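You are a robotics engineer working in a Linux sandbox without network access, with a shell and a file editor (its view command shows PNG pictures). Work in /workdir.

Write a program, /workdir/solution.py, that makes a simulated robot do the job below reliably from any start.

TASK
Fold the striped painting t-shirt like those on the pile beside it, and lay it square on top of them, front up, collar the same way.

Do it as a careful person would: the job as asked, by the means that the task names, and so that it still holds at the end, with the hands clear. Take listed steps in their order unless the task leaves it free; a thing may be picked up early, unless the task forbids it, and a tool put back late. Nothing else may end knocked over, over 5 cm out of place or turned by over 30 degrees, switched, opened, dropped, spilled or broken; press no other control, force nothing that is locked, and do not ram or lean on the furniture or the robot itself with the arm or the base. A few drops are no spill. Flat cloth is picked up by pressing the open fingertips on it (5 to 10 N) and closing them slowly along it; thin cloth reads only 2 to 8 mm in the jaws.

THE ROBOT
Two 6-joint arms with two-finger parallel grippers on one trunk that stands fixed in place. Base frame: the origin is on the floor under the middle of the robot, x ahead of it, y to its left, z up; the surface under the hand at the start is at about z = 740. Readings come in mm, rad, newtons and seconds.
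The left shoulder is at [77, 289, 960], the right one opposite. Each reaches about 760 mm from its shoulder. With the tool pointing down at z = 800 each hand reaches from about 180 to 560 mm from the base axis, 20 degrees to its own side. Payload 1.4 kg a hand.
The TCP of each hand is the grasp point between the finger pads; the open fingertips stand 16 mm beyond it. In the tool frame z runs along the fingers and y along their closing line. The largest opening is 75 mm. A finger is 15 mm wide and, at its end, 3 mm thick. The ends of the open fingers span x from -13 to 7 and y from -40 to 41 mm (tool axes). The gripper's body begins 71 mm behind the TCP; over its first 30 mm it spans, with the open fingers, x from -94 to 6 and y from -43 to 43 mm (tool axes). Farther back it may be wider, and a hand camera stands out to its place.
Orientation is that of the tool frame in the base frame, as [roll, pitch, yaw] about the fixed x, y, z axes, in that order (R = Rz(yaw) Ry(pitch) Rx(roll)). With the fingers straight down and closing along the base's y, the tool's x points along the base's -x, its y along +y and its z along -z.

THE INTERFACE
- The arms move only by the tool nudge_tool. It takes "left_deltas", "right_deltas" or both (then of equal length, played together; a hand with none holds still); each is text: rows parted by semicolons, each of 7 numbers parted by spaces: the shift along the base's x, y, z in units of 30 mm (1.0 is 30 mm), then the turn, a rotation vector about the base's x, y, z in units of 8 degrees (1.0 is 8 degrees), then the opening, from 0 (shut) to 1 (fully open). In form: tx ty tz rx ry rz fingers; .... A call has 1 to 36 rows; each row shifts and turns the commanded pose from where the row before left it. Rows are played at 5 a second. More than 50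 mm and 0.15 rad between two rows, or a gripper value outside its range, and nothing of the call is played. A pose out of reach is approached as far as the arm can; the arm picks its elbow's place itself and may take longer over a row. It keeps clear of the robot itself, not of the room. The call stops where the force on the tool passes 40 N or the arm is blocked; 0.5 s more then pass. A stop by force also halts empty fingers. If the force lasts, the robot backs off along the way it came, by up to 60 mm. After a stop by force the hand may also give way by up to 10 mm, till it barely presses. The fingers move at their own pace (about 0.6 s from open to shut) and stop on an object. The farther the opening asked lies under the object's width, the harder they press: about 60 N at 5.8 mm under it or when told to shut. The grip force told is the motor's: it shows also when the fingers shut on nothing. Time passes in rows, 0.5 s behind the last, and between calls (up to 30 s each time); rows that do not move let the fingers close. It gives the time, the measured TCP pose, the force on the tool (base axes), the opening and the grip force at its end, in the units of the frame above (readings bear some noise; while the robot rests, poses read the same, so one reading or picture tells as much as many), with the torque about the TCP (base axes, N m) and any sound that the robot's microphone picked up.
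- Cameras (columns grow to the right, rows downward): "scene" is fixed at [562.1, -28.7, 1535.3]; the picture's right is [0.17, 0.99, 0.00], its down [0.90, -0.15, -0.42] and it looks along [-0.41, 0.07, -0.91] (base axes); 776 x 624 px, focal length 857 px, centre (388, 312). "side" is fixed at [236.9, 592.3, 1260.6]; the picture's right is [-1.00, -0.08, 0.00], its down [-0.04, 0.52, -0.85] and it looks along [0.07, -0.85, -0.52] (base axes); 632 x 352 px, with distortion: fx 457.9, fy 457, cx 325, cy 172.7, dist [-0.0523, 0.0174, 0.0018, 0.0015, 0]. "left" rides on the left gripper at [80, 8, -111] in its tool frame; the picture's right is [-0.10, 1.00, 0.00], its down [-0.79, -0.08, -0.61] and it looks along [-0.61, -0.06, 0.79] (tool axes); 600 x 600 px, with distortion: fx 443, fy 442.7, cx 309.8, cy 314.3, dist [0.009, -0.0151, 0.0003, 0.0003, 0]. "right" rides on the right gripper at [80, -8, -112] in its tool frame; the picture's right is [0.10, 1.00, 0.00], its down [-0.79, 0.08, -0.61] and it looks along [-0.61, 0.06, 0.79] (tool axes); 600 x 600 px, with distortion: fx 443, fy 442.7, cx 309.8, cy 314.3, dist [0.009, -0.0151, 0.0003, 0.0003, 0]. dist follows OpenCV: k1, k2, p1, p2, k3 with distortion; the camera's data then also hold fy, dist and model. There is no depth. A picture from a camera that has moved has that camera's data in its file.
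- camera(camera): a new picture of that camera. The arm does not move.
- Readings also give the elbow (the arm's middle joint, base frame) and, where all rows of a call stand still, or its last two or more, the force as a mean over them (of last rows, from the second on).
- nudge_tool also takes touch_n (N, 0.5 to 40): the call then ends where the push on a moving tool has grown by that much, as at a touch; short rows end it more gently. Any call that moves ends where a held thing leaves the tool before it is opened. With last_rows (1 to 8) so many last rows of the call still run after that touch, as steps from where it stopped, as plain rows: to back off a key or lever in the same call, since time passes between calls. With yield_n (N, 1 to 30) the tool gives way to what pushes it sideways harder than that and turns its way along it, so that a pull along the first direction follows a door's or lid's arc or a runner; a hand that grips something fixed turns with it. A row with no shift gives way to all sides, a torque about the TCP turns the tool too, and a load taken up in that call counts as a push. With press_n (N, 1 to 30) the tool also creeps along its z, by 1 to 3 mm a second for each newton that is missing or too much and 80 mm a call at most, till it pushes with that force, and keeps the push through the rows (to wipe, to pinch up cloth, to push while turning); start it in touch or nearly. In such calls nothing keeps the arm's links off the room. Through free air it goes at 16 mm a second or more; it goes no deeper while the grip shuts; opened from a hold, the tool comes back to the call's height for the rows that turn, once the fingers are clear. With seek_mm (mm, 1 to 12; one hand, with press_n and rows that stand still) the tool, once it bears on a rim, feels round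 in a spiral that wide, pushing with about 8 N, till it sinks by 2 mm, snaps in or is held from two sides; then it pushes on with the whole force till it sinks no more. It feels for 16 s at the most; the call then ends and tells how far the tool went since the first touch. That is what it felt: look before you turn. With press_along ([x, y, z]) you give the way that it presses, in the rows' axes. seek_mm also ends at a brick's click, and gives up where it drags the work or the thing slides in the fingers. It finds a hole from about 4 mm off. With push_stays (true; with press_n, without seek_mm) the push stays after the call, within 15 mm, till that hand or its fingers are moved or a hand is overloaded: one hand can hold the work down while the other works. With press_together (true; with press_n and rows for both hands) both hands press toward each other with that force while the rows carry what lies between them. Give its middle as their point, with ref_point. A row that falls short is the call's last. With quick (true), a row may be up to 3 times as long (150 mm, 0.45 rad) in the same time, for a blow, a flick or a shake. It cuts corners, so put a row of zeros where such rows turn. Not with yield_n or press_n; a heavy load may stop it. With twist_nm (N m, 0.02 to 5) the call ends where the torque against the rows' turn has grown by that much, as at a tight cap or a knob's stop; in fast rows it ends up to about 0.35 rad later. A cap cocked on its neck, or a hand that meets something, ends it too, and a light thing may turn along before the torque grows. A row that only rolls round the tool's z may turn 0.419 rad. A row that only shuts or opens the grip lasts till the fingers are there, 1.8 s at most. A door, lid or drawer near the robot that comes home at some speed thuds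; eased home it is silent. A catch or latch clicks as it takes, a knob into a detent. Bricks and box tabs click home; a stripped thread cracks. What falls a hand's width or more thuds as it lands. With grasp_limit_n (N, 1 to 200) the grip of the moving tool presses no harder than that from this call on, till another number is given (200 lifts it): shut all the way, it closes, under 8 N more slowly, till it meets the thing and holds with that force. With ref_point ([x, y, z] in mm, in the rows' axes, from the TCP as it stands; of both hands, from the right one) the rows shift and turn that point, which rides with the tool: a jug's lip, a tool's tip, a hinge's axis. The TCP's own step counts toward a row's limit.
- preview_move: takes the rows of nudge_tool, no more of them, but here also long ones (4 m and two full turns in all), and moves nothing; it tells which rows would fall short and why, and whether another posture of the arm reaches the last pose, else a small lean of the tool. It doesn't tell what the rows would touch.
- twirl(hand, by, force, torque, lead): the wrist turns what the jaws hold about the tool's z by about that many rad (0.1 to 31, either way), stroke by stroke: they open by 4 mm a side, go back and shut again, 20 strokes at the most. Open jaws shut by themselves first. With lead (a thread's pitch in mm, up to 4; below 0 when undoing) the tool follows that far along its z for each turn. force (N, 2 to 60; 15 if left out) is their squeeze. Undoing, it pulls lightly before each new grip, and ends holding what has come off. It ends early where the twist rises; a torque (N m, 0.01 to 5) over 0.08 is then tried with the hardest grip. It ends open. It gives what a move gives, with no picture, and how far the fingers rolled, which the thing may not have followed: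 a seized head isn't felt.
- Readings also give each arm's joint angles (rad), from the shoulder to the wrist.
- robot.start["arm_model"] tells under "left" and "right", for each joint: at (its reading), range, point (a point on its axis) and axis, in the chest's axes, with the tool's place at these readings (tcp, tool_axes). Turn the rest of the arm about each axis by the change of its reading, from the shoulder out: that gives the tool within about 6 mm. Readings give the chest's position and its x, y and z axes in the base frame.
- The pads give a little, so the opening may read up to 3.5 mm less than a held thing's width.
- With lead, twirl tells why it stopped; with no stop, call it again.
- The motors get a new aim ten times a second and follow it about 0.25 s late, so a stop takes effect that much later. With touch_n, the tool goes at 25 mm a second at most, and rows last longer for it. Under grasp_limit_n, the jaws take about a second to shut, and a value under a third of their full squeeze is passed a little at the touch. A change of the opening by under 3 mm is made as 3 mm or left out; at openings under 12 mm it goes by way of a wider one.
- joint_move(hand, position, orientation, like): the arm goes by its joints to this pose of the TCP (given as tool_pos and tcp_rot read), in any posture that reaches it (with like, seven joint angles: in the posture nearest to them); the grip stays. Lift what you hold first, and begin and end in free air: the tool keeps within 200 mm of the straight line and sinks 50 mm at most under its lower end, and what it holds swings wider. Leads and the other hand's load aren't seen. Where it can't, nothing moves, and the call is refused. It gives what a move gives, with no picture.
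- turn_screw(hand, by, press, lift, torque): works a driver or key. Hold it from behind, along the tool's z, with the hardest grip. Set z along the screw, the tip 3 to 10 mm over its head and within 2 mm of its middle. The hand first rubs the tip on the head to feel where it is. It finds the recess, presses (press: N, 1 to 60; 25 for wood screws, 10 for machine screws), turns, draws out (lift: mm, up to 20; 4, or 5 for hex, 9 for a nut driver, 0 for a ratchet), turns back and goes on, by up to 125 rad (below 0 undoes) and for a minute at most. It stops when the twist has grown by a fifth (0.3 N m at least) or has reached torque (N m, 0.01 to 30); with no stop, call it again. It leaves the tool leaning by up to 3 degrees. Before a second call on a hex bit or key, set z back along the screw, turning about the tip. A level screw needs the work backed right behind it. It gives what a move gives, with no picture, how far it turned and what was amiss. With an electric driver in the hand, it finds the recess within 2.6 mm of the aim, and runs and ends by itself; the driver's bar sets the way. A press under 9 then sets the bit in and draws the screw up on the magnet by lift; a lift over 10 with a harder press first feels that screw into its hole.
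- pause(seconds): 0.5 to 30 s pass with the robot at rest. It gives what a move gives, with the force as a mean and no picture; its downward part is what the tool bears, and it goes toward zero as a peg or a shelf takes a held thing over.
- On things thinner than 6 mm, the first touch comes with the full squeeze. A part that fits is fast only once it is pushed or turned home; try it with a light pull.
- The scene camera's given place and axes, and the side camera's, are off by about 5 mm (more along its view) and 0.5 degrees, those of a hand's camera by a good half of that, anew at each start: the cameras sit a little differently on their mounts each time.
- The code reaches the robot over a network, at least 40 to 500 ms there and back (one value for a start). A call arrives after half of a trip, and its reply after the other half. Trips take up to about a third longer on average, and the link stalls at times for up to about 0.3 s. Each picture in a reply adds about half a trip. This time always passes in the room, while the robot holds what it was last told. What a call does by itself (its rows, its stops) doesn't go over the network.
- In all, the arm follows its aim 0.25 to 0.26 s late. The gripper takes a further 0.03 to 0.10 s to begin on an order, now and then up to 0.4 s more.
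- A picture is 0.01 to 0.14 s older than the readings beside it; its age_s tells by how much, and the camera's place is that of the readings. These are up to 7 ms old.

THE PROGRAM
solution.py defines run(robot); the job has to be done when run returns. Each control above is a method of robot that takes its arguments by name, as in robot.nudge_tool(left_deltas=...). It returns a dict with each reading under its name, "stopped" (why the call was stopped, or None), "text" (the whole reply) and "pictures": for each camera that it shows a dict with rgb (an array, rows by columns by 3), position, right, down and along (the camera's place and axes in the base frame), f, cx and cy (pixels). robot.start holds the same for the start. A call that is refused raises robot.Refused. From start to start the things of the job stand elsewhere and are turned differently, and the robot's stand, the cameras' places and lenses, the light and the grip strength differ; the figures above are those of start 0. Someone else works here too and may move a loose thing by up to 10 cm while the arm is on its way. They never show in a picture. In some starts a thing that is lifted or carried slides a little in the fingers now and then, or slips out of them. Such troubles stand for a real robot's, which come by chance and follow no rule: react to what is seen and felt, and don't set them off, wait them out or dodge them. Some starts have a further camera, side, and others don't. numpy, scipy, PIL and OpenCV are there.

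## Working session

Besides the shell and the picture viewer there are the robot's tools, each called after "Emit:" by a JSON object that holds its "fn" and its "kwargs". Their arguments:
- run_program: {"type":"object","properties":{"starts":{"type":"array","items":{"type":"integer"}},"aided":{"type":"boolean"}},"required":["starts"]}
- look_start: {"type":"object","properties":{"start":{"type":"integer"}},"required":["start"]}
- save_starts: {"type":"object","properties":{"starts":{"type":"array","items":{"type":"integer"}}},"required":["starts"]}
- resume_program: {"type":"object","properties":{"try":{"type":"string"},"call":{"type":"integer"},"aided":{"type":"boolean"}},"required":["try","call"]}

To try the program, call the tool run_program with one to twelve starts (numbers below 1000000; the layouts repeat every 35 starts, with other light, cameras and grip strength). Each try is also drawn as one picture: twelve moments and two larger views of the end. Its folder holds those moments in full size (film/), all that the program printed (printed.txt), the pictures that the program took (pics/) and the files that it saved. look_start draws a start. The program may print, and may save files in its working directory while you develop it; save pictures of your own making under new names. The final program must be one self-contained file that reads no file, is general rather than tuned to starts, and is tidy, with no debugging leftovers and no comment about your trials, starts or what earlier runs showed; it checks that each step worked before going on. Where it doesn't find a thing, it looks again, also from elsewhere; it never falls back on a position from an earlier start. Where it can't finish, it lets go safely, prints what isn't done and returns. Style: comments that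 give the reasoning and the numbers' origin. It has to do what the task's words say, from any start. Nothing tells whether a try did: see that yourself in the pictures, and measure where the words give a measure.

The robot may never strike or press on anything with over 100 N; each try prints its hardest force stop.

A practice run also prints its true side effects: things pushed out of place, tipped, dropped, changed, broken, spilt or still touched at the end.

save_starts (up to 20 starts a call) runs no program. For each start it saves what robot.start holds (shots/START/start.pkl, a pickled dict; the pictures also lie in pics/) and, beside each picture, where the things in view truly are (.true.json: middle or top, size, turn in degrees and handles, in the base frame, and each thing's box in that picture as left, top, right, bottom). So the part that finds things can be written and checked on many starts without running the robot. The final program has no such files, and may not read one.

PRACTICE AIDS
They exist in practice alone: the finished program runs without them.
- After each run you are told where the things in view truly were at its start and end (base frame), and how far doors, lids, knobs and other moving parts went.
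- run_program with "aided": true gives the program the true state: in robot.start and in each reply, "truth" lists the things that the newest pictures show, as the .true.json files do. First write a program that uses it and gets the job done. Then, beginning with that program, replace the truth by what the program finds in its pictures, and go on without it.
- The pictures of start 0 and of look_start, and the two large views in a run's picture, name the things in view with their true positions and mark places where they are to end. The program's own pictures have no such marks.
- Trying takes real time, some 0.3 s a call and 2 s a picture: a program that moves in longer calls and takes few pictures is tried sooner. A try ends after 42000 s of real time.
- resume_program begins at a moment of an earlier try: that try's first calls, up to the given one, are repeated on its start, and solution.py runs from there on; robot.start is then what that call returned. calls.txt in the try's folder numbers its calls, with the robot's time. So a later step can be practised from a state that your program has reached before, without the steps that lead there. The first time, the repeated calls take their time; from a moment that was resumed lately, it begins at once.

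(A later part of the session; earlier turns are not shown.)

```bash
cd /workdir; cat dev/a4.py
```

```text
"""Fold a t-shirt like those on the pile beside it, and lay it square on top of them.

1. The hand cameras find the flat shirt and the pile. The shirt's outline, seen in several
   postures, also tells how far each hand truly is from its readings.
2. Both hands lift the shirt by one fold line and lay it down face down, that side folded in.
3. They fold the other side in, which leaves a strip as wide as the pile.
4. Cloth stays square only between two hands, and the left one does not reach the pile. So
   the pile is slid in line with the strip.
5. The strip is drawn on to the pile by its shoulders and folded in half there. A finished
   packet would crumple where it is pinched, and leave its lowest layers behind.
6. The pile is slid back to where it stood.
"""
import contextlib
import re

import cv2
import numpy as np
from scipy.linalg import block_diag
from scipy.spatial.transform import Rotation
import os, time, pickle                                                                 #DEV
np.set_printoptions(suppress=True, precision=1, linewidth=200)                          #DEV
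SID = int(os.getcwd().split('start')[-1].split('_')[0]) if 'start' in os.getcwd() else -1   #DEV
def log(*a):                                                                            #DEV
    with open('log.txt', 'a') as f: print(*a, file=f)                                   #DEV

# Units: mm, degrees and newtons. Whatever comes in pairs is in the order left, right.
HANDS = ("left", "right")
LEFT, RIGHT, BOTH = 0, 1, slice(None)
TABLE = 740.0       # height of the table top, from the robot's description
TIP = 16.0          # the fingertips stand this far beyond the TCP
OPEN = 75.0         # largest opening of the jaws, as described
CALL_ROWS = 36      # most rows of one call
UP = np.array([0.0, 0.0, 1.0])


class Trouble(Exception):
    """A step did not work out; the message says what is wrong."""


def heading(angle):
    """Level unit vector at this angle from the base's x axis."""
    return np.array([np.cos(np.radians(angle)), np.sin(np.radians(angle))])


def angle_of(vector):
    """The reverse of heading."""
    return np.degrees(np.arctan2(vector[..., 1], vector[..., 0]))


def at(xy, z):
    """Level points lifted to the height z."""
    xy = np.asarray(xy, float)[..., :2]
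    return np.concatenate([xy, np.broadcast_to(z, xy.shape[:-1])[..., None]], -1)


def dot(a, b):
    return (a * b).sum(-1, keepdims=True)


def unit(vector):
    return vector / np.sqrt(dot(vector, vector))


def spin(vector):
    """Rotation matrices for an array of rotation vectors (rad)."""
    matrices = Rotation.from_rotvec(np.reshape(vector, (-1, 3))).as_matrix()
    return matrices.reshape(np.shape(vector) + (3,))


# --------------------------------------------------------------------------------------
# A model of the arms, to choose hand orientations that reach and that keep clear
# --------------------------------------------------------------------------------------

# The state of a hand is a row of ten numbers: the fingertips' place, three angles, the gap
# of the jaws and the force that it exerts. With yaw, pitch and roll at 0 the fingers point
# down and close along y. Pitch swings them forward, roll then swings them to the left.
XYZ, ANGLES, GAP, PUSH = slice(0, 3), slice(3, 6), 6, slice(7, 10)
FINGERS_DOWN = np.diag([-1.0, 1.0, -1.0])

BASES = np.array([[60.0, 300.0, 960.0], [60.0, -300.0, 960.0]])   # on the first joints' axes
UPPER_ARM, FOREARM = 264.0, 252.2
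STIFFNESS = np.array([75, 70, 70, 20, 20, 10.0])  # N m/rad, measured by pressing on the table

# Balls (x, y, z, radius; tool axes) round the fingers, the gripper's body and its camera,
# from the robot's description. The radii up the arm are judged from pictures.
TOOL_BALLS = np.array([
    [-3, 0, 8, 22], [-15, 0, -25, 30], [-10, 28, -50, 22], [-10, -28, -50, 22],
    [-12, 22, -85, 24], [-12, -22, -85, 24], [-76, 22, -85, 24], [-76, -22, -85, 24],
    [-44, 0, -125, 34], [35, 0, -125, 10], [86, 0, -118, 24]], float)
RADII = np.r_[TOOL_BALLS[:, 3], 38, 36, 44, 38, 36, 40, 56, 47, 42]
FINGER_BALLS, HAND_BALLS = 4, 14         # so many of them make the fingers, and the whole hand
STAND_FRONT, STAND_TOP = 155.0, 850.0    # edge of the platform that carries the arms


def tool_axes(angles):
    """Rotation matrices of the tool for an array of (yaw, pitch, roll)."""
    yaw, pitch, roll = np.reshape(angles, (-1, 3)).T
    turned = Rotation.from_euler("yxz", np.c_[-pitch, roll, yaw], degrees=True).as_matrix()
    return (turned @ FINGERS_DOWN).reshape(np.shape(angles) + (3,))


def posture(tcp, axes):
    """Inverse kinematics of both arms: a point on each joint's axis, those axes, and how
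    far the joints stay inside their ranges (rad). Lengths and ranges are those of
    robot.start["arm_model"]."""
    x, z = axes[..., 0], axes[..., 2]
    wrist = tcp - 166 * z - 44 * x
    out = unit((wrist - BASES) * [1, 1, 0])
    across = np.cross(UP, out)
    link = unit(z - dot(z, across) * across)
    wrist_axis = np.cross(link, across)
    shoulder, fore = BASES + 20 * out, wrist - 74 * link

    def tilt(vector):
        return np.arctan2(dot(vector, out), vector[..., 2:])

    span = np.sqrt(dot(fore - shoulder, fore - shoulder))
    cosine = (UPPER_ARM ** 2 + span ** 2 - FOREARM ** 2) / (2 * UPPER_ARM * span)
    q2 = tilt(fore - shoulder) - np.arccos(np.clip(cosine, -1, 1))
    elbow = shoulder + UPPER_ARM * (np.sin(q2) * out + np.cos(q2) * UP)
    q3 = (tilt(fore - elbow) - q2 + 1.243) % (2 * np.pi) - 1
    q4 = (tilt(link) - q2 - q3 + np.pi) % (2 * np.pi) - np.pi
    q5 = np.arcsin(dot(z, across))
    q6 = np.arctan2(dot(np.cross(wrist_axis, x), z), -dot(wrist_axis, x))
    slack = np.concatenate([2.0 - q2, q2 + 1.5, 2.85 - q3, 1.54 - abs(q4), 1.5 - abs(q5),
                            2.06 - abs(q6), (505 - span) / 100], -1)
    points = np.stack([BASES + 0 * out, shoulder, elbow, fore, wrist, wrist], -2)
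    return points, np.stack([UP + 0 * out, across, across, across, wrist_axis, z], -2), slack


def levers_of(tcp, axes):
    """The joints' axes, and how far the TCP moves (mm/rad) as each of them turns."""
    points, joint_axes, _ = posture(tcp, axes)
    return joint_axes, np.cross(joint_axes, tcp[..., None, :] - points)


# Each joint stands a little off its reading. The TCP is still read well in front of its own
# shoulder, and the worse the more the posture differs from this one.
HOME_LEVERS = levers_of(np.array([[430.0, 280, 850], [430.0, -280, 850]]),
                        np.array([FINGERS_DOWN] * 2))[1]


class Arms:
    """Plays paths of both hands, given as true fingertip places."""

    def __init__(self, robot):
        self.robot = robot
        self.reading = robot.start
        # What the readings miss, for each hand: six joint offsets (rad), a shift in base
        # axes, and a shift of the camera on its mount. They are found from pictures.
        self.errors = np.zeros((2, 12))
        self.holding = False
        self.resume(self.widths())

    def measured(self):
        """TCPs and tool axes as the motors tell them."""
        tcp = np.array([self.reading[hand + "_tool_pos"] for hand in HANDS], float)
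        angles = [self.reading[hand + "_tcp_rot"] for hand in HANDS]
        return tcp, Rotation.from_euler("xyz", angles).as_matrix()

    def widths(self):
        return np.array([self.reading[hand + "_width"] for hand in HANDS])

    def misreading(self, joint_axes, levers):
        """True less read turn and TCP. Pictures tell little of a plain shift in height."""
        offsets = self.errors[:, :6, None]
        shift = (offsets * (levers - HOME_LEVERS)).sum(-2) + at(self.errors[:, 6:9], 0)
        return (offsets * joint_axes).sum(-2), shift

    def pose(self):
        """True fingertip places and tool axes."""
        tcp, axes = self.measured()
        turn, shift = self.misreading(*levers_of(tcp, axes))
        axes = spin(turn) @ axes
        return tcp + shift + TIP * axes[..., 2], axes

    def resume(self, gaps):
        """Go on from where the hands are, as the robot does at the start and after a stop."""
        self.sent = self.measured()
        tips, axes = self.pose()
        pitch, roll, yaw = Rotation.from_matrix(axes @ FINGERS_DOWN).as_euler("yxz", degrees=True).T
        self.state = np.c_[tips, yaw, -pitch, roll, np.clip(gaps, 0, OPEN), 0 * tips]

    def command(self, states):
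        """The poses to ask for. The joints are springs, so a push is made by
        asking for the pose that they will give way from under just that force."""
        axes = tool_axes(states[..., ANGLES])
        tcp = states[..., XYZ] - TIP * axes[..., 2]
        joint_axes, levers = levers_of(tcp, axes)
        turn, shift = self.misreading(joint_axes, levers)
        tip_levers = levers + np.cross(joint_axes, TIP * axes[..., None, :, 2])
        give = dot(tip_levers / 1000, states[..., None, PUSH]) / STIFFNESS[:, None]
        return (tcp - shift + (give * levers).sum(-2),
                spin((give * joint_axes).sum(-2) - turn) @ axes)

    def clearances(self, states):
        """Room left at the joint limits (0.01 rad), and to the platform, the table and the
        other arm (mm)."""
        tcp, axes = self.command(states)
        points, joint_axes, slack = posture(tcp, axes)
        shoulder, elbow, fore, wrist = (points[..., k, :] for k in (1, 2, 3, 4))
        bulge = np.cross(unit(fore - elbow), joint_axes[..., 1, :])   # the forearm is bowed
        links = [wrist, wrist + 66 * joint_axes[..., 4, :], fore]
        links += [fore + k * ((elbow - fore) / 4 + 15 * bulge) for k in (1, 2, 3)]
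        links += [elbow + k * (shoulder - elbow) / 4 for k in (0, 1, 2)]
        tool = tcp[..., None, :] + TOOL_BALLS[:, :3] @ np.swapaxes(axes, -1, -2)
        balls = np.concatenate([tool, np.stack(links, -2)], -2)
        apart = balls[..., LEFT, :, None, :] - balls[..., RIGHT, None, :, :]
        between = (np.sqrt((apart ** 2).sum(-1)) - RADII[:, None] - RADII).min(-1)
        hand, body = balls[..., :HAND_BALLS, :], TOOL_BALLS[FINGER_BALLS:]
        ahead, above = hand[..., 0] - STAND_FRONT, hand[..., 2] - STAND_TOP
        stand = np.where((ahead > 0) & (above > 0), np.hypot(ahead, above),
                         np.maximum(ahead, above)) - RADII[:HAND_BALLS]
        upward = tool_axes(states[..., ANGLES])[..., 2, :]
        table = states[..., 2:3] - TABLE + upward @ (body[:, :3] - TIP * UP).T - body[:, 3]
        flat = states.shape[:-2] + (-1,)
        return 100 * slack.reshape(flat), stand.reshape(flat), table.reshape(flat), between

    def ease(self, path, tied=True, spare=0):
        """Turn the hands along a path as little and as smoothly as reach and clearance
        allow (Gauss-Newton). A tied path goes on from the present state; one that is not
        is turned all alike."""
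        count = len(path)
        # Open or pressing fingers near the table keep their yaw, and above all their roll.
        low = (path[..., 2] < TABLE + 20) & (path[..., GAP] > 0) | (path[..., PUSH] @ UP < 0)
        weights = np.where(low[..., None], [10.0, 1.0, 400.0], 1.0)
        steps = (np.eye(count) - np.eye(count, k=-1))[0 if tied else 1:]
        stay = np.diag(weights.ravel()) + np.kron(steps.T @ steps, np.eye(6)) * (6 if tied else 1e4)
        probes = np.r_[np.zeros((1, 6)), np.eye(6) / 2].reshape(7, 1, 2, 3)

        def shortfalls(changes, parting):
            trial = np.repeat(path[None], len(changes), 0)
            trial[..., ANGLES] += changes
            # The margins cover the centimetre by which the soft arms miss their aim.
            margins = (8, 12 + spare, 14, 16 + spare)
            rooms = zip(self.clearances(trial), margins, (14, 7, 7, parting))
            return np.concatenate([weight * np.maximum(margin - room, 0)
                                   for room, margin, weight in rooms], -1)

        change = np.zeros(count * 6)
        # Reach comes first: the arms are parted only once both have a sensible posture.
        for parting in (0, 0, 0, 0.5, 1, 2) + (4,) * 14:
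            lack = shortfalls(change.reshape(count, 2, 3) + probes, parting)
            slope = (2 * (lack[1:] - lack[0])).transpose(1, 0, 2)
            normal = stay + block_diag(*(slope @ slope.transpose(0, 2, 1)))
            step = np.linalg.solve(normal, stay @ change + (slope @ lack[0, ..., None]).ravel())
            trials = change - np.outer([1, 0.5, 0.2, 0.05], np.clip(step, -15, 15))
            costs = (shortfalls(trials.reshape(-1, count, 2, 3), parting) ** 2).sum((1, 2))
            change = trials[np.argmin(costs + (trials @ stay * trials).sum(1))]
        eased = path.copy()
        eased[..., ANGLES] += change.reshape(count, 2, 3)
        return eased

    def plan(self, goals):
        """States, one for each row, from the present one through the goals. A row turns by
        8 degrees at most."""
        path = [self.state]
        for goal, step, rows in goals:
            way = np.nan_to_num(goal - path[-1])
            rows = max(rows, np.linalg.norm(way[:, XYZ], axis=1).max() / step,
                       np.linalg.norm(way[:, ANGLES], axis=1).max() / 8)
            rows = int(np.ceil(rows))
            path += list(path[-1] + way * np.linspace(1 / rows, 1, rows)[:, None, None])
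        return np.array(path[1:])

    def rows_for(self, path, split=True):
        """A path as rows of nudge_tool (row, hand, 7 numbers), and each row's place in it."""
        rows, places = [], []
        tcp, axes = self.sent
        for place, (goal_tcp, goal_axes) in enumerate(zip(*self.command(path))):
            shift = goal_tcp - tcp
            turn = Rotation.from_matrix(goal_axes @ np.swapaxes(axes, 1, 2)).as_rotvec()
            # A row may be 50 mm and 0.15 rad long; its units are 30 mm and 8 degrees.
            parts = 1 + split * int(max(np.linalg.norm(shift, axis=1).max() / 49.5,
                                        np.linalg.norm(turn, axis=1).max() / 0.148))
            rows += [np.c_[shift / 30 / parts, np.degrees(turn) / 8 / parts,
                           np.clip(path[place, :, GAP] / OPEN, 0, 1)]] * parts
            places += [place] * parts
            tcp, axes = goal_tcp, goal_axes
        return np.array(rows), places

    def objection(self, path):
        """Whether a path would fall short. Where room is tight, the robot's preview decides."""
        _, stand, _, between = self.clearances(path)
        if min(stand.min(), between.min()) > 40:
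            return False
        # The preview takes long rows, but no more of them than a move does.
        sparse, _ = self.rows_for(path[::-1 - len(path) // CALL_ROWS][::-1], split=False)
        text = self.robot.preview_move(**as_text(sparse))["text"]
        if "fall short" in text: log('   PREVIEW', text[:300])                           #DEV
        return "fall short" in text

    def move(self, *goals, tag=''):
        """Go through the goals. Each time the robot finds the way too tight, beforehand or
        on the way, the rest is eased again with more room to spare."""
        path, spare = self.plan(goals), 0
        for _ in range(7):
            eased = self.ease(path, spare=spare)
            if spare < 20 and self.objection(eased):
                spare += 11
                continue
            rooms = [r.min(-1) for r in self.clearances(eased)]; self.tag = tag          #DEV
            bad = any(r.min() < m for r, m in zip(rooms, (2, 3, 5, 8)))                  #DEV
            log('!!' if bad else '..', tag, 'slack/stand/table/gap', np.array([r.min() for r in rooms]).round(), 'spare', spare, 'of', len(path), 'end', eased[-1][:, :6].round().ravel())  #DEV
            cut = self.play(eased)
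            if cut is None:
                return
            path = eased[min(cut + 1, len(path) - 1):]
            if "would meet" in self.reading["text"]:
                spare += 11
                if spare > 45:
                    break
        raise Trouble("a place is out of reach")

    def play(self, path):
        """Play a path. A row that falls short, or cloth that gives way between closing
        fingers, ends a call without harm: then the place where it ended is returned."""
        rows, places = self.rows_for(path)
        for first in range(0, len(rows), CALL_ROWS):
            t0 = time.time()                                                             #DEV
            self.reading = self.robot.nudge_tool(**as_text(rows[first:first + CALL_ROWS]))
            r = self.reading; ex = [l for l in r['text'].split('\n') if l and not l.startswith(('time_s', 'left_', 'right_', 'chest', 'left joints', 'right joints', 'stops so', 'truth'))]  #DEV
            log('[%s] rows %d t=%.1f real %.0f' % (self.tag, len(rows[first:first + 36]), r['time_s'], time.time() - t0), 'STOPPED ' + r['stopped'] if r['stopped'] else '', ex or '')   #DEV
            stopped = self.reading["stopped"] or ""
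            end = re.search(r"(?:stopped in|out of reach.*?) row (\d+)",
                            stopped + self.reading["text"])
            if stopped or end:
                cut = places[min(first + int(end[1]), len(rows)) - 1] if end else 0
                self.resume(path[cut, :, GAP])
                log('     CUT', cut, 'tips', self.pose()[0].ravel(), 'w', self.widths())   #DEV
                if stopped and "left the tool" not in stopped:
                    raise Trouble("a move was stopped: " + stopped)
                if not stopped and path[cut, :, PUSH].any():      # the push is still asked for
                    self.sent, self.state = self.command(path[cut]), path[cut]
            else:
                cut = None
            # Jaws that have lost the cloth read 0.0.
            if self.holding and self.widths().min() < 0.4:
                self.resume(0 * self.widths())
                raise Trouble("the shirt slipped out of the fingers")
            if cut is not None:
                return cut
        self.sent, self.state = self.command(path[-1]), path[-1]
        log('     off', (self.pose()[0] - self.state[:, XYZ]).ravel(), 'F', r['left_contact_force'], r['right_contact_force'], 'w', self.widths())   #DEV
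        return None


def as_text(rows):
    """Rows as the arguments of nudge_tool."""
    return {hand + "_deltas": ";".join(" ".join("%.4f" % x for x in row) for row in rows[:, k])
            for k, hand in enumerate(HANDS)}


def aim(tip=None, yaw=None, pitch=None, roll=None, gap=None, push=None, hand=BOTH,
        step=45.0, rows=1):
    """A goal for Arms.move. What is left out stays as it is. Step is the longest way of
    one row (0.2 s), and rows is the least number of them."""
    goal = np.full((2, 10), np.nan)
    for column, value in zip((XYZ, 3, 4, 5, GAP, PUSH), (tip, yaw, pitch, roll, gap, push)):
        if value is not None:
            goal[hand, column] = value
    return goal, step, rows
```

```bash
cd /workdir; sed -n 243,380p dev/f10.py
```

```text
    log('    SLIDE', shift, spots.ravel())                                               #DEV
    arms.move(aim(at(spots + [40, 0], 860), [-10, 10], -20, 0, 50), aim(at(spots, low + 20)),
              aim(at(spots, low), push=-5 * UP, rows=3), aim(), aim(at(ends, low), step=10), aim(),
              aim(at(ends, low + 20), push=0, rows=3), aim(at(ends + [70, 0], 880)), tag='slide')
    if DRY: TRUE[:2] += shift                                                            #DEV


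def lay_down(length, drag):
    """(way, height) of the hands that lay a hanging cloth flat. It hangs as a chain whose
    pull is the friction (0.5) of the part that lies, and is dragged a little to stay taut."""
    part = np.array([0.06, 0.15, 0.26, 0.38, 0.5, 0.66])
    pull, hanging = 0.5 * part * length, (1 - part) * length
    way = part * length + pull * np.arcsinh(hanging / pull) + drag * np.minimum(1, 2 * part)
    return zip(way, np.hypot(hanging, pull) - pull)


def trail(length, lift):
    """How far the end of a dragged strip trails the hands that hold it at the lift. It
    hangs as that chain does, with a friction of 0.6; its stiffness adds 32 mm."""
    hanging = np.arange(50, length - 5)
    pull = 0.6 * (length - hanging)
    return np.interp(lift, np.hypot(hanging, pull) - pull,
                     length - hanging + pull * np.arcsinh(hanging / pull)) + 32


# --------------------------------------------------------------------------------------
# Moving the pile
# --------------------------------------------------------------------------------------

TURN_Y = -205.0       # the pile is turned here, as far right as the left hand reaches it
# The fingertips push on the lower shirt, which bears the rest: at half its height, and
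# 11 mm inside its outline, since the rounded edge gives no hold.
PILE_FOOT, PILE_INSET = TABLE + 11, 11.0


def push_pile(arms, pile, goal):
    """The right hand pushes the pile sideways with both fingers, whose tips lead. Their
    face is 7 mm from the TCP. The arm sags a little on its way, so its aim rises."""
    way = np.sign(goal[1] - pile[1])

    def spot(pose, room, z, **more):
        tip = placed((3, -way * (pile[4] / 2 - PILE_INSET + 7 + room)), pose)
        return aim(at(tip, z), pose[2] - 90 * way, hand=RIGHT, **more)

    arms.move(spot(pile, 45, 900, pitch=0, roll=0, gap=OPEN), spot(pile, 40, 810, pitch=-15),
              spot(pile, 40, PILE_FOOT, rows=3), spot(goal, 0, PILE_FOOT + 2, step=20), aim(rows=2),
              spot(goal, 35, PILE_FOOT + 10, step=20), spot(goal, 45, 880), tag='push')
    FAKE['pile'] = np.array(goal)                                                        #DEV


def carry_pile(arms, poses, squeeze):
    """Both hands clamp the pile by its sides and slide it through the poses. The left wrist
    cannot turn the upright side of its fingers to the pile. Their other sides slope by 30
    degrees, so that hand leans further than that, for its tips to lead."""
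    def sides(pose, room, z, squeeze=0, **more):
        left, right = pose[4] / 2 - PILE_INSET + room + np.array([3, 7])
        push = np.outer([-squeeze, squeeze], at(heading(pose[2] + 90), 0))
        # Under this load the left hand rides up a little and the right one sags.
        return aim(at(placed([(0, left), (0, -right)], pose), z + np.array([-3, 2])),
                   pose[2] - np.array([172, 90]), [0, -12], [40, 0], [0, OPEN], push, **more)

    first, last = poses[0], poses[-1]
    # A pose every 6 degrees keeps the hands on their circle round the pile's middle.
    between = [a + (b - a) * part for a, b in zip(poses, poses[1:])
               for part in np.linspace(0, 1, 2 + int(abs(b - a)[2] / 6))[1:]]
    arms.move(sides(first, 52, 900), sides(first, 38, 810), sides(first, 38, PILE_FOOT, rows=3),
              sides(first, 0, PILE_FOOT, step=10), sides(first, 0, PILE_FOOT, squeeze, rows=3),
              aim(), tag='clamp')
    pics(arms, 'scene', 'side'); truth('clamped')                                        #DEV
    arms.move(*[sides(pose, 0, PILE_FOOT, squeeze, step=14) for pose in between], aim(), tag='turn')
    # The pile's friction holds the soft arms back; the readings tell by how much.
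    lag = at(arms.state[:, XYZ] - arms.pose()[0], 0)
    arms.move(aim(arms.state[:, XYZ] + lag, rows=2), aim(), tag='lag')
    pics(arms, 'scene', 'side'); truth('turned')                                         #DEV
    arms.move(sides(last, 0, PILE_FOOT, rows=3), sides(last, 34, PILE_FOOT, step=12),
              sides(last, 42, 810), sides(last, 52, 890), tag='unclamp')
    FAKE['pile'] = np.array(last)                                                        #DEV


# --------------------------------------------------------------------------------------
# The job
# --------------------------------------------------------------------------------------

class Job:
    """The steps in their order. Each looks for itself, so that it can be tried again."""

    def __init__(self, robot):
        self.arms = Arms(robot)
        self.pile = None      # where the pile was last seen
        self.home = None      # where it stood before it was moved
        self.frame = None     # where the first fold is laid: (x, y) at the collar, and angle
        self.strip = None     # the shirt's shape with both sides folded in
        self.region = None    # the map's cells that it takes, while it lies beside the pile
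        self.inner = None     # the least x at which fingers press on the table
        self.squeeze = 4.0    # the force of the next clamp on the pile

    def attempt(self, step, tries=3):
        """Try a step till it works, letting go after each failure. A picture that lacks
        what is measured in it is such a failure too."""
        for _ in range(tries):
            try:
                return step()
            except (Trouble, self.arms.robot.Refused, ValueError, IndexError) as trouble:
                log('TROUBLE', step.__name__, repr(trouble)); pics(self.arms, 'scene', 'side', 'left', 'right')   #DEV
                reason = str(trouble)
                let_go(self.arms)
        raise Trouble(reason)

    def grips(self, pose):
        """Two points of the right fold line, near the hem and near the shoulder. The fold
        comes to lie a few millimetres outside them."""
        return placed([(30, 4 - self.pile[4] / 2), (385, 11 - self.pile[4] / 2)], pose)

    def place_shirt(self):
        """Find both things, and slide the shirt till the hands reach its right fold line."""
        for _ in range(3):
            pose, views = find_shirt(self.arms)
            self.pile = find_pile(self.arms, filled(placed(SHIRT, pose)), self.pile)
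            pile = placed(FOLDED * self.pile[3:], self.pile)
            if self.frame is None:
                # The table is taken to end 45 mm short of the nearest thing on it. The near
                # sleeve will reach 300 mm from the fold. Below x = 218 a hand would meet the
                # platform. The fold is laid askew, which brings its collar nearer.
                edge = min(placed(SHIRT, pose)[:, 0].min(), pile[:, 0].min()) - 45
                self.inner = max(218, edge + 20)
                self.frame = np.array([max(540, edge + 318), 0, -13])
            shifts = np.moveaxis(np.mgrid[-140:141:4, -140:141:4], 0, -1).reshape(-1, 2)
            near, far = (grip + shifts - BASES[RIGHT, :2] for grip in self.grips(pose))
            room = placed(SHIRT, pose)[:, 1].min() + shifts[:, 1] - pile[:, 1].max()
            # The right hand presses well up to 570 mm out. The left wrist must stay 80 mm
            # short of the right arm's plane, where that elbow is, and within its own reach.
            beyond = dot(near, heading(angle_of(far) + 90).T)[:, 0]
            near_x, near_y = (near + BASES[RIGHT, :2]).T
            lack = np.maximum([np.hypot(*far.T) - 570, 3 * (80 - beyond), -160 - near_y,
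                               5 * (self.inner - near_x), 5 * (15 - room)], 0)
            # Cloth follows well toward the hem; sideways it is more apt to ruck.
            shift = shifts[((lack ** 2).sum(0) + shifts ** 2 @ [0.02, 0.4]).argmin()]
            log('    PLACE', shift, 'lack', lack[:, (shifts == shift).all(1)].ravel())   #DEV
```

```bash
cd /workdir; cat dev/s4.py; ls runs | tail -40
```

```text
# --------------------------------------------------------------------------------------
# Seeing: the hand cameras tell bare table from cloth
# --------------------------------------------------------------------------------------

# Half of the flat shirt's outline, as measured in pictures: (way from the hem to the
# collar, way from the middle line). Hem corner, armpit, cuff, shoulder seam, collar.
HALF_SHIRT = [(0, 166), (264, 167), (248, 205), (336, 260), (346, 252), (408, 143),
              (438, 66), (451, 54), (436, 25)]
# The same for a folded one, from its middle, in parts of its length and width.
HALF_FOLDED = [(-0.49, 0.37), (-0.44, 0.455), (-0.26, 0.485), (0.40, 0.497), (0.46, 0.35),
               (0.50, 0.275), (0.455, 0.13)]
SHIRT, FOLDED = (np.array(half + [(a, -b) for a, b in half[::-1]], float)
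                 for half in (HALF_SHIRT, HALF_FOLDED))
PILE_TOP = TABLE + 42       # two folded shirts of 21 mm
PILE_RIM = TABLE + 28       # the height at which the upper one is widest

# The map of the table: cells of 2 mm over all that the hands can see.
CELL, CORNER = 2.0, np.array([130.0, -720.0])
GRID = CORNER + CELL * np.moveaxis(np.mgrid[:330, :630], 0, -1)

# Usual sizes of a hand's errors (see Arms.errors); the wrist joints are the least exact.
ERROR_SIZES = np.r_[np.radians([0.7, 0.6, 0.6, 1.7, 1.3, 2.0]), 2.5, 2.5, 3.0, 2.5, 2.5, 2.5]


def disc(size):
    """A round brush, this many cells or pixels wide."""
    return cv2.getStructuringElement(cv2.MORPH_ELLIPSE, (size, size))


def placed(outline, pose):
    """An outline, or one point of it, laid on the table at the pose (x, y, angle)."""
    return pose[:2] + np.asarray(outline) @ np.array([heading(pose[2]), heading(pose[2] + 90)])


def local(points, pose):
    """Points of the table in the axes of a pose: the reverse of placed."""
    return (points - pose[:2]) @ np.array([heading(pose[2]), heading(pose[2] + 90)]).T


class View:
    """A picture of a hand's camera, each pixel marked cloth (1), table (-1) or unknown (0)."""

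    def __init__(self, hand, picture, tcps, axes, width):
        self.hand, self.tcp, self.axes = hand, tcps[hand], axes[hand]
        joint_axes, levers = levers_of(tcps, axes)
        self.joint_axes, self.levers = joint_axes[hand], (levers - HOME_LEVERS)[hand]
        self.offset = np.array(picture["position"], float) - self.tcp
        self.frame = np.array([picture[key] for key in ("right", "down", "along")], float)
        self.lens = (np.array([[picture["f"], 0, picture["cx"]],
                               [0, picture.get("fy", picture["f"]), picture["cy"]], [0, 0, 1.0]]),
                     np.array(picture.get("dist", [0] * 5), float))
        rgb = cv2.GaussianBlur(np.asarray(picture["rgb"])[..., :3].astype(np.float32), (0, 0), 1.2)
        light = rgb.sum(2)
        warmth = (rgb[..., 0] - rgb[..., 2]) / (light + 1)
        free = ~self.own_gripper(light.shape, width)
        # Wood has a warmth of 0.2 to 0.35, the grey cloth about 0, its stripes less. Each
        # camera has its own cast, so the limit is put half way between the two it sees.
        wood = free & (warmth > 0.16)
        wood_warmth, wood_light = ((np.median(warmth[wood]), np.median(light[wood]))
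                                   if wood.sum() > 2000 else (0.27, 0.8 * np.median(light[free])))
        grey = free & (light > 0.9 * wood_light) & (warmth < wood_warmth - 0.13)
        grey_warmth = np.median(warmth[grey]) if grey.sum() > 2000 else wood_warmth - 0.26
        wood = warmth > (wood_warmth + grey_warmth) / 2
        self.blueness = grey_warmth - warmth
        # The robot is as grey as the cloth but much darker; the stripes are dark but blue.
        cloth = ~wood & (light > np.where(self.blueness > 0.14, 0.25, 0.6) * wood_light)
        wood &= light > 0.15 * wood_light
        self.rgb = rgb                                                                   #DEV
        self.marks = (cloth.astype(np.float32) - wood) * free

    def rays(self, pixels):
        """Directions (camera axes) of an array of (column, row)."""
        flat = cv2.undistortPoints(np.float32(pixels).reshape(-1, 1, 2), *self.lens)[:, 0]
        return np.c_[flat, np.ones(len(flat))]

    def own_gripper(self, shape, width):
        """Pixels that may show the hand itself: its outline in the plane of the fingers,
        with a margin."""
        rows, columns = np.mgrid[:shape[0]:4, :shape[1]:4]
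        rays = self.rays(np.dstack([columns, rows])) @ self.frame @ self.axes
        eye = self.offset @ self.axes
        _, y, z = (eye + rays * (-eye[0] / np.minimum(rays[:, :1], -0.01))).T
        finger = (z < 42) & (abs(abs(y) - width / 2 - 5) < np.interp(z, [-50, 0, 42], [38, 17, 11]))
        hidden = (finger | (z < -50)).reshape(rows.shape)
        return np.kron(hidden, np.ones((4, 4), bool))[:shape[0], :shape[1]]

    def camera(self, errors):
        """The camera's true place and axes."""
        offsets, shift, mount = np.split(errors[self.hand], [6, 9])
        turn, tcp = spin(offsets @ self.joint_axes), self.tcp + offsets @ self.levers + shift
        return tcp + turn @ (self.offset + self.axes @ mount), self.frame @ turn.T

    def edge_rays(self):
        """Rays through some hundred pixels where cloth borders on table."""
        table = cv2.morphologyEx(np.uint8(self.marks < 0), cv2.MORPH_OPEN, disc(5))
        cloth = cv2.morphologyEx(np.uint8(self.marks > 0), cv2.MORPH_CLOSE, disc(5))
        known = cv2.erode(cv2.morphologyEx(table | cloth, cv2.MORPH_CLOSE, disc(5)), disc(9))
        rows, columns = np.nonzero(cv2.morphologyEx(table, cv2.MORPH_GRADIENT, disc(3)) & known)
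        picked = np.random.default_rng(0).permutation(len(rows))[:300]
        return self.rays(np.c_[columns, rows][picked]) if len(picked) else np.zeros((0, 3))

    def on_level(self, rays, errors, z):
        """Where rays meet the level z."""
        place, frame = self.camera(errors)
        rays = rays @ frame
        return (place + rays * (z - place[2]) / np.minimum(rays[:, 2:], -0.05))[:, :2]

    def from_above(self, image, errors, z):
        """An image of this view drawn on the map, as if all of it lay at the height z."""
        place, frame = self.camera(errors)
        x, y, depth = np.moveaxis(np.float32((at(GRID, z) - place) @ frame.T), -1, 0)
        x, y = x / np.maximum(depth, 1), y / np.maximum(depth, 1)
        (matrix, (k1, k2, *_)), radius = self.lens, x * x + y * y
        scale = np.where((depth > 1) & (radius < 1.2), 1 + radius * (k1 + radius * k2), 1e4)
        return cv2.remap(np.float32(image), np.float32(matrix[0, 2] + matrix[0, 0] * x * scale),
                         np.float32(matrix[1, 2] + matrix[1, 1] * y * scale), cv2.INTER_LINEAR)


def table_map(views, errors, z):
    """Marks of the map's cells at the height z. A cell through which a view sees the table
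    is empty: that takes off what a thick edge hides. Views flatter than 45 degrees are
    inexact, so they only fill the gaps."""
    def merged(marks):
        return np.float32(np.where(marks.min(0) < -0.01, -1, marks.max(0) > 0.01))

    marks = np.array([view.from_above(view.marks, errors, z) for view in views])
    eyes = [view.camera(errors)[0] for view in views]
    steep = merged(marks * [np.linalg.norm(GRID - eye[:2], axis=2) < eye[2] - z for eye in eyes])
    return np.where(steep != 0, steep, merged(marks))


def search(marks, outline, angles):
    """The pose at which an outline fits the map best, to about a centimetre."""
    coarse = cv2.resize(marks, None, fx=1 / 3, fy=1 / 3, interpolation=cv2.INTER_AREA)
    cell, middle = 3 * CELL, outline.mean(0)
    half = int(np.linalg.norm(outline - middle, axis=1).max() / cell) + 6
    coarse = np.pad(coarse, half)
    best = (-np.inf, None)
    for angle in angles:
        corners = placed(outline - middle, np.array([0, 0, angle])) / cell + half
        inside = cv2.fillPoly(np.zeros((2 * half + 1,) * 2, np.float32),
                              [np.int32(np.round(corners[:, ::-1]))], 1)
        # Cloth counts inside the outline, and table in a band round it.
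        scores = cv2.matchTemplate(coarse, 2 * inside - cv2.dilate(inside, disc(9)), cv2.TM_CCORR)
        centre = CORNER + CELL + cell * np.array(np.unravel_index(scores.argmax(), scores.shape))
        if scores.max() > best[0]:
            best = (scores.max(), np.r_[placed(-middle, np.r_[centre, angle]), angle])
    return best[1]


def off_outline(points, outline):
    """Distance of points from an outline that runs clockwise; below 0 inside."""
    sides = np.roll(outline, -1, 0) - outline
    away = points[:, None] - outline
    away = away - sides * np.clip(dot(away, sides) / dot(sides, sides), 0, 1)
    nearest = dot(away, away)[..., 0].argmin(1)
    away, sides = away[np.arange(len(points)), nearest], sides[nearest]
    return np.hypot(*away.T) * np.sign(sides[:, 0] * away[:, 1] - sides[:, 1] * away[:, 0])


def robust_fit(misses, guess, usual, sizes):
    """Gauss-Newton on misses(x) (mm), heeding ever less those that are far off. x is
    expected to lie within about its sizes of its usual value."""
    x = np.array(guess, float)
    for limit in (30, 20, 14, 10, 7, 5, 4, 3, 3, 3, 3):
        miss = misses(x)
        slopes = np.array([misses(x + step) - miss for step in np.diag(sizes / 200)]).T * 200
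        # Neighbouring edge pixels share their errors, so each counts as 4 mm uncertain.
        weights = 1 / (1 + (miss / limit) ** 2) ** 2 / max(4, limit) ** 2
        normal = slopes.T @ (slopes * weights[:, None]) + np.eye(len(x))
        x -= sizes * np.linalg.solve(normal, slopes.T @ (weights * miss) + (x - usual) / sizes)
    return x


def fit_shirt(views, pose, errors):
    """The flat shirt's pose and both hands' errors, from its outline in all the views."""
    rays = [view.edge_rays() for view in views]

    def misses(x):
        trial = x[3:].reshape(2, -1)
        points = [view.on_level(ray, trial, TABLE + 2) for view, ray in zip(views, rays)]
        return off_outline(np.concatenate(points), placed(SHIRT, x[:3]))

    x = robust_fit(misses, np.r_[pose, errors.ravel()], np.r_[pose, 0 * errors.ravel()],
                   np.r_[50, 50, 20, ERROR_SIZES, ERROR_SIZES])
    return x[:3], x[3:].reshape(2, -1)


def fit_pile(views, errors, guess, z):
    """Middle, angle, length and width of the pile, from the edges near a guess at these."""
    points = np.concatenate([view.on_level(view.edge_rays(), errors, z) for view in views])
    points = points[abs(off_outline(points, placed(FOLDED * guess[3:], guess))) < 30]
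    return robust_fit(lambda x: off_outline(points, placed(FOLDED * x[3:], x)), guess, guess,
                      np.array([50, 50, 20, 5, 5.0]))


def filled(outline):
    """The map's cells inside an outline."""
    corners = np.int32(np.round((outline - CORNER) / CELL * 8))[:, ::-1]
    return cv2.fillPoly(np.zeros(GRID.shape[:2], np.uint8), [corners], 1, shift=3)


def agreement(marks, region):
    """In bands 6 to 16 mm inside and outside a region's edge: the share of the cells that
    are known, and the share of these that show cloth inside and table outside. A few
    cells alone cannot outweigh what is expected."""
    inner = cv2.erode(region, disc(7)) - cv2.erode(region, disc(17))
    outer = cv2.dilate(region, disc(17)) - cv2.dilate(region, disc(7))
    votes = np.r_[marks[inner > 0], -marks[outer > 0]]
    return (votes != 0).mean(), ((votes > 0).sum() + 100) / ((votes != 0).sum() + 100)


def striped(views, errors, z, outline):
    """How blue the cloth inside an outline is, on average."""
    inside, blue, cloth = filled(outline) > 0, 0, 1
    for view in views:
        blue += view.from_above(view.blueness * (view.marks > 0), errors, z)[inside].sum()
        cloth += view.from_above(view.marks > 0, errors, z)[inside].sum()
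    return blue / cloth


def cloth_region(marks, seed):
    """The piece of cloth at the seed point, without specks and with its paint spots filled."""
    cloth = cv2.morphologyEx(np.uint8(marks > 0), cv2.MORPH_CLOSE, disc(3))
    outlines = cv2.findContours(cv2.morphologyEx(cloth, cv2.MORPH_OPEN, disc(3)),
                                cv2.RETR_EXTERNAL, cv2.CHAIN_APPROX_SIMPLE)[0]
    cell = tuple(float(k) for k in (seed - CORNER)[::-1] / CELL)
    best = max(outlines, key=lambda line: cv2.pointPolygonTest(line, cell, True), default=None)
    return cv2.drawContours(0 * cloth, [best], 0, 1, -1) if best is not None else 0 * cloth


class Shape:
    """The partly folded shirt from above. Its own axes go by the first fold, its far edge:
    across, away from the robot, and along, to the left."""

    def __init__(self, region, angle):
        self.region = region
        for _ in range(2):
            self.turn_to(angle)
            stations = np.arange(self.ends[0] + 60, self.ends[1] - 30, 8)
            far = [self.sides(along)[1] for along in stations]
            angle -= np.degrees(np.arctan(np.polyfit(stations, far, 1)[0]))
        self.turn_to(angle)

    def turn_to(self, angle):
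        """Set its own axes, and its cells and its two ends in these."""
        self.angle, self.axes = angle, np.array([heading(angle), heading(angle + 90)])
        self.across, self.along = self.axes
        self.points = GRID[self.region > 0] @ self.axes.T
        self.ends = np.array([self.points[:, 1].min(), self.points[:, 1].max()])

    def sides(self, along):
        """The near and the far edge at this place along the shirt."""
        across = self.points[abs(self.points[:, 1] - along) < 12, 0]
        return np.array([across.min(), across.max()])

    def edge(self, near, inward):
        """Where a line that runs inward through a point near the outline meets the cloth."""
        line = near + np.arange(-12, 40)[:, None] * inward
        rows, columns = np.int32(np.round((line - CORNER) / CELL)).T
        return line[self.region[rows, columns].argmax()]

    def widths(self):
        """Its width at five places from the shoulders to the hem."""
        return np.array([np.ptp(self.sides(along))
                         for along in np.linspace(self.ends[0] + 50, self.ends[1] - 25, 5)])

    def corners(self, end):
        """The near and the far corner at the right (0) or left (1) end, in its own axes.
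        Corners are rounded, so the side is taken 60 mm and the end 14 mm away from them."""
        outward = 2 * end - 1
        sides = self.sides(self.ends[end] - 60 * outward)
        lines = [self.points[abs(self.points[:, 0] - x) < 5, 1] for x in sides + [14, -14]]
        return np.c_[sides, [line.max() if end else line.min() for line in lines]]


018_start221
018_start222
018_start224
018_start226
019_start227
019_start229
019_start233
019_start235
019_start236
019_start237
019_start238
019_start239
019_start241
019_start243
019_start248
019_start256
020_start262
020_start276
020_start280
020_start281
020_start282
020_start284
020_start287
020_start288
020_start293
020_start302
020_start304
020_start305
021_start315
021_start316
021_start317
021_start318
021_start319
021_start320
021_start321
021_start322
021_start323
021_start324
021_start325
021_start326
```

```bash
cd /workdir; ls runs/021_start316 runs/021_start316/pics runs/021_start316/film; cut -c1-260 runs/021_start316/calls.txt | tail -40; cat dev/endpic2.py
```

```text
runs/021_start316:
calls.txt
film
film.png
pics
printed.txt
solution.py

runs/021_start316/film:
00_0s.png
01_14s.png
02_43s.png
03_58s.png
04_71s.png
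05_87s.png
06_116s.png
07_130s.png
08_146s.png
09_163s.png
10_194s.png
11_208s.png

runs/021_start316/pics:
000_left.json
000_left.png
000_right.json
000_right.png
000_scene.json
000_scene.png
000_side.json
000_side.png
002_left.json
002_left.png
003_right.json
003_right.png
006_left.json
006_left.png
007_right.json
007_right.png
009_left.json
009_left.png
010_right.json
010_right.png
014_right.json
014_right.png
016_right.json
016_right.png
020_left.json
020_left.png
021_right.json
021_right.png
032_left.json
032_left.png
033_right.json
033_right.png
035_left.json
035_left.png
036_right.json
036_right.png
039_left.json
039_left.png
040_right.json
040_right.png
046_left.json
046_left.png
047_right.json
047_right.png
050_left.json
050_left.png
051_right.json
051_right.png
055_right.json
055_right.png
057_right.json
057_right.png
064_right.json
064_right.png
066_right.json
066_right.png
081_right.json
081_right.png
083_right.json
083_right.png
087_left.json
087_left.png
088_right.json
088_right.png
094_right.json
094_right.png
108_right.json
108_right.png
110_right.json
110_right.png
112_right.json
112_right.png
116_right.json
116_right.png
118_right.json
118_right.png
130_right.json
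130_right.png
133_right.json
133_right.png
138_right.json
138_right.png
140_right.json
140_right.png
77 142.3 s camera
78 142.7 s preview_move
79 142.9 s preview_move
80 145.4 s nudge_tool
81 146.4 s nudge_tool
82 146.6 s preview_move
83 150.5 s nudge_tool
84 150.7 s preview_move
85 152.6 s nudge_tool
86 152.8 s preview_move
87 155.1 s nudge_tool
88 157.8 s nudge_tool
89 158.0 s camera
90 159.4 s nudge_tool
91 159.5 s camera
92 160.9 s nudge_tool
93 161.1 s camera
94 162.1 s nudge_tool
95 163.4 s nudge_tool
96 163.6 s camera
97 165.0 s nudge_tool
98 165.2 s camera
99 165.9 s preview_move
100 173.4 s nudge_tool
101 173.8 s preview_move
102 179.8 s nudge_tool
103 181.1 s nudge_tool
104 181.4 s preview_move
105 184.0 s nudge_tool
106 188.2 s nudge_tool
107 193.7 s nudge_tool
108 193.8 s camera
109 195.2 s nudge_tool
110 195.4 s camera
111 203.2 s nudge_tool
112 204.1 s nudge_tool
113 205.8 s nudge_tool
114 206.0 s camera
115 207.3 s nudge_tool
116 207.5 s camera
"""endpic2.py RUNDIR... : top view of the finished stack from the last two right-hand pictures (tidy builds)"""
import sys,glob,os,json,cv2,numpy as np
ims=[]
for d in sys.argv[1:]:
    F=sorted(glob.glob(d+'/pics/*_right.png'))[-2:]; T=[]
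    j=json.load(open(F[0][:-4]+'.json')); P=np.array(j['position']); mid=P[:2]+[-10,38]
    f=F[0]; K=np.array([[j['f'],0,j['cx']],[0,j['fy'],j['cy']],[0,0,1]]); R=np.array([j[k] for k in('right','down','along')])
    X,Y=np.meshgrid(mid[0]+160-np.arange(384)/1.2,mid[1]+150-np.arange(360)/1.2,indexing='ij')
    c=(np.dstack([X,Y,0*X+802])-P)@R.T; uv=c[...,:2]/c[...,2:]*[K[0,0],K[1,1]]+K[:2,2]
    t=cv2.remap(cv2.imread(f),np.float32(uv[...,0]),np.float32(uv[...,1]),cv2.INTER_CUBIC)
    cv2.putText(t,d[-12:],(4,14),0,0.45,(0,255,255),1); cv2.line(t,(10,374),(70,374),(0,255,255),2); cv2.putText(t,'50 mm',(75,378),0,0.4,(0,255,255),1); ims.append(t)
while len(ims)%4: ims.append(0*ims[0])
cv2.imwrite('/tmp/a.png',np.vstack([np.hstack(ims[i:i+4]) for i in range(0,len(ims),4)]))
```

```bash
cd /workdir; cut -c1-200 runs/021_start320/calls.txt | grep -n -i -B3 -A6 'stop' | head -60; echo; cat runs/021_start320/printed.txt
```

```text
(no output)
```

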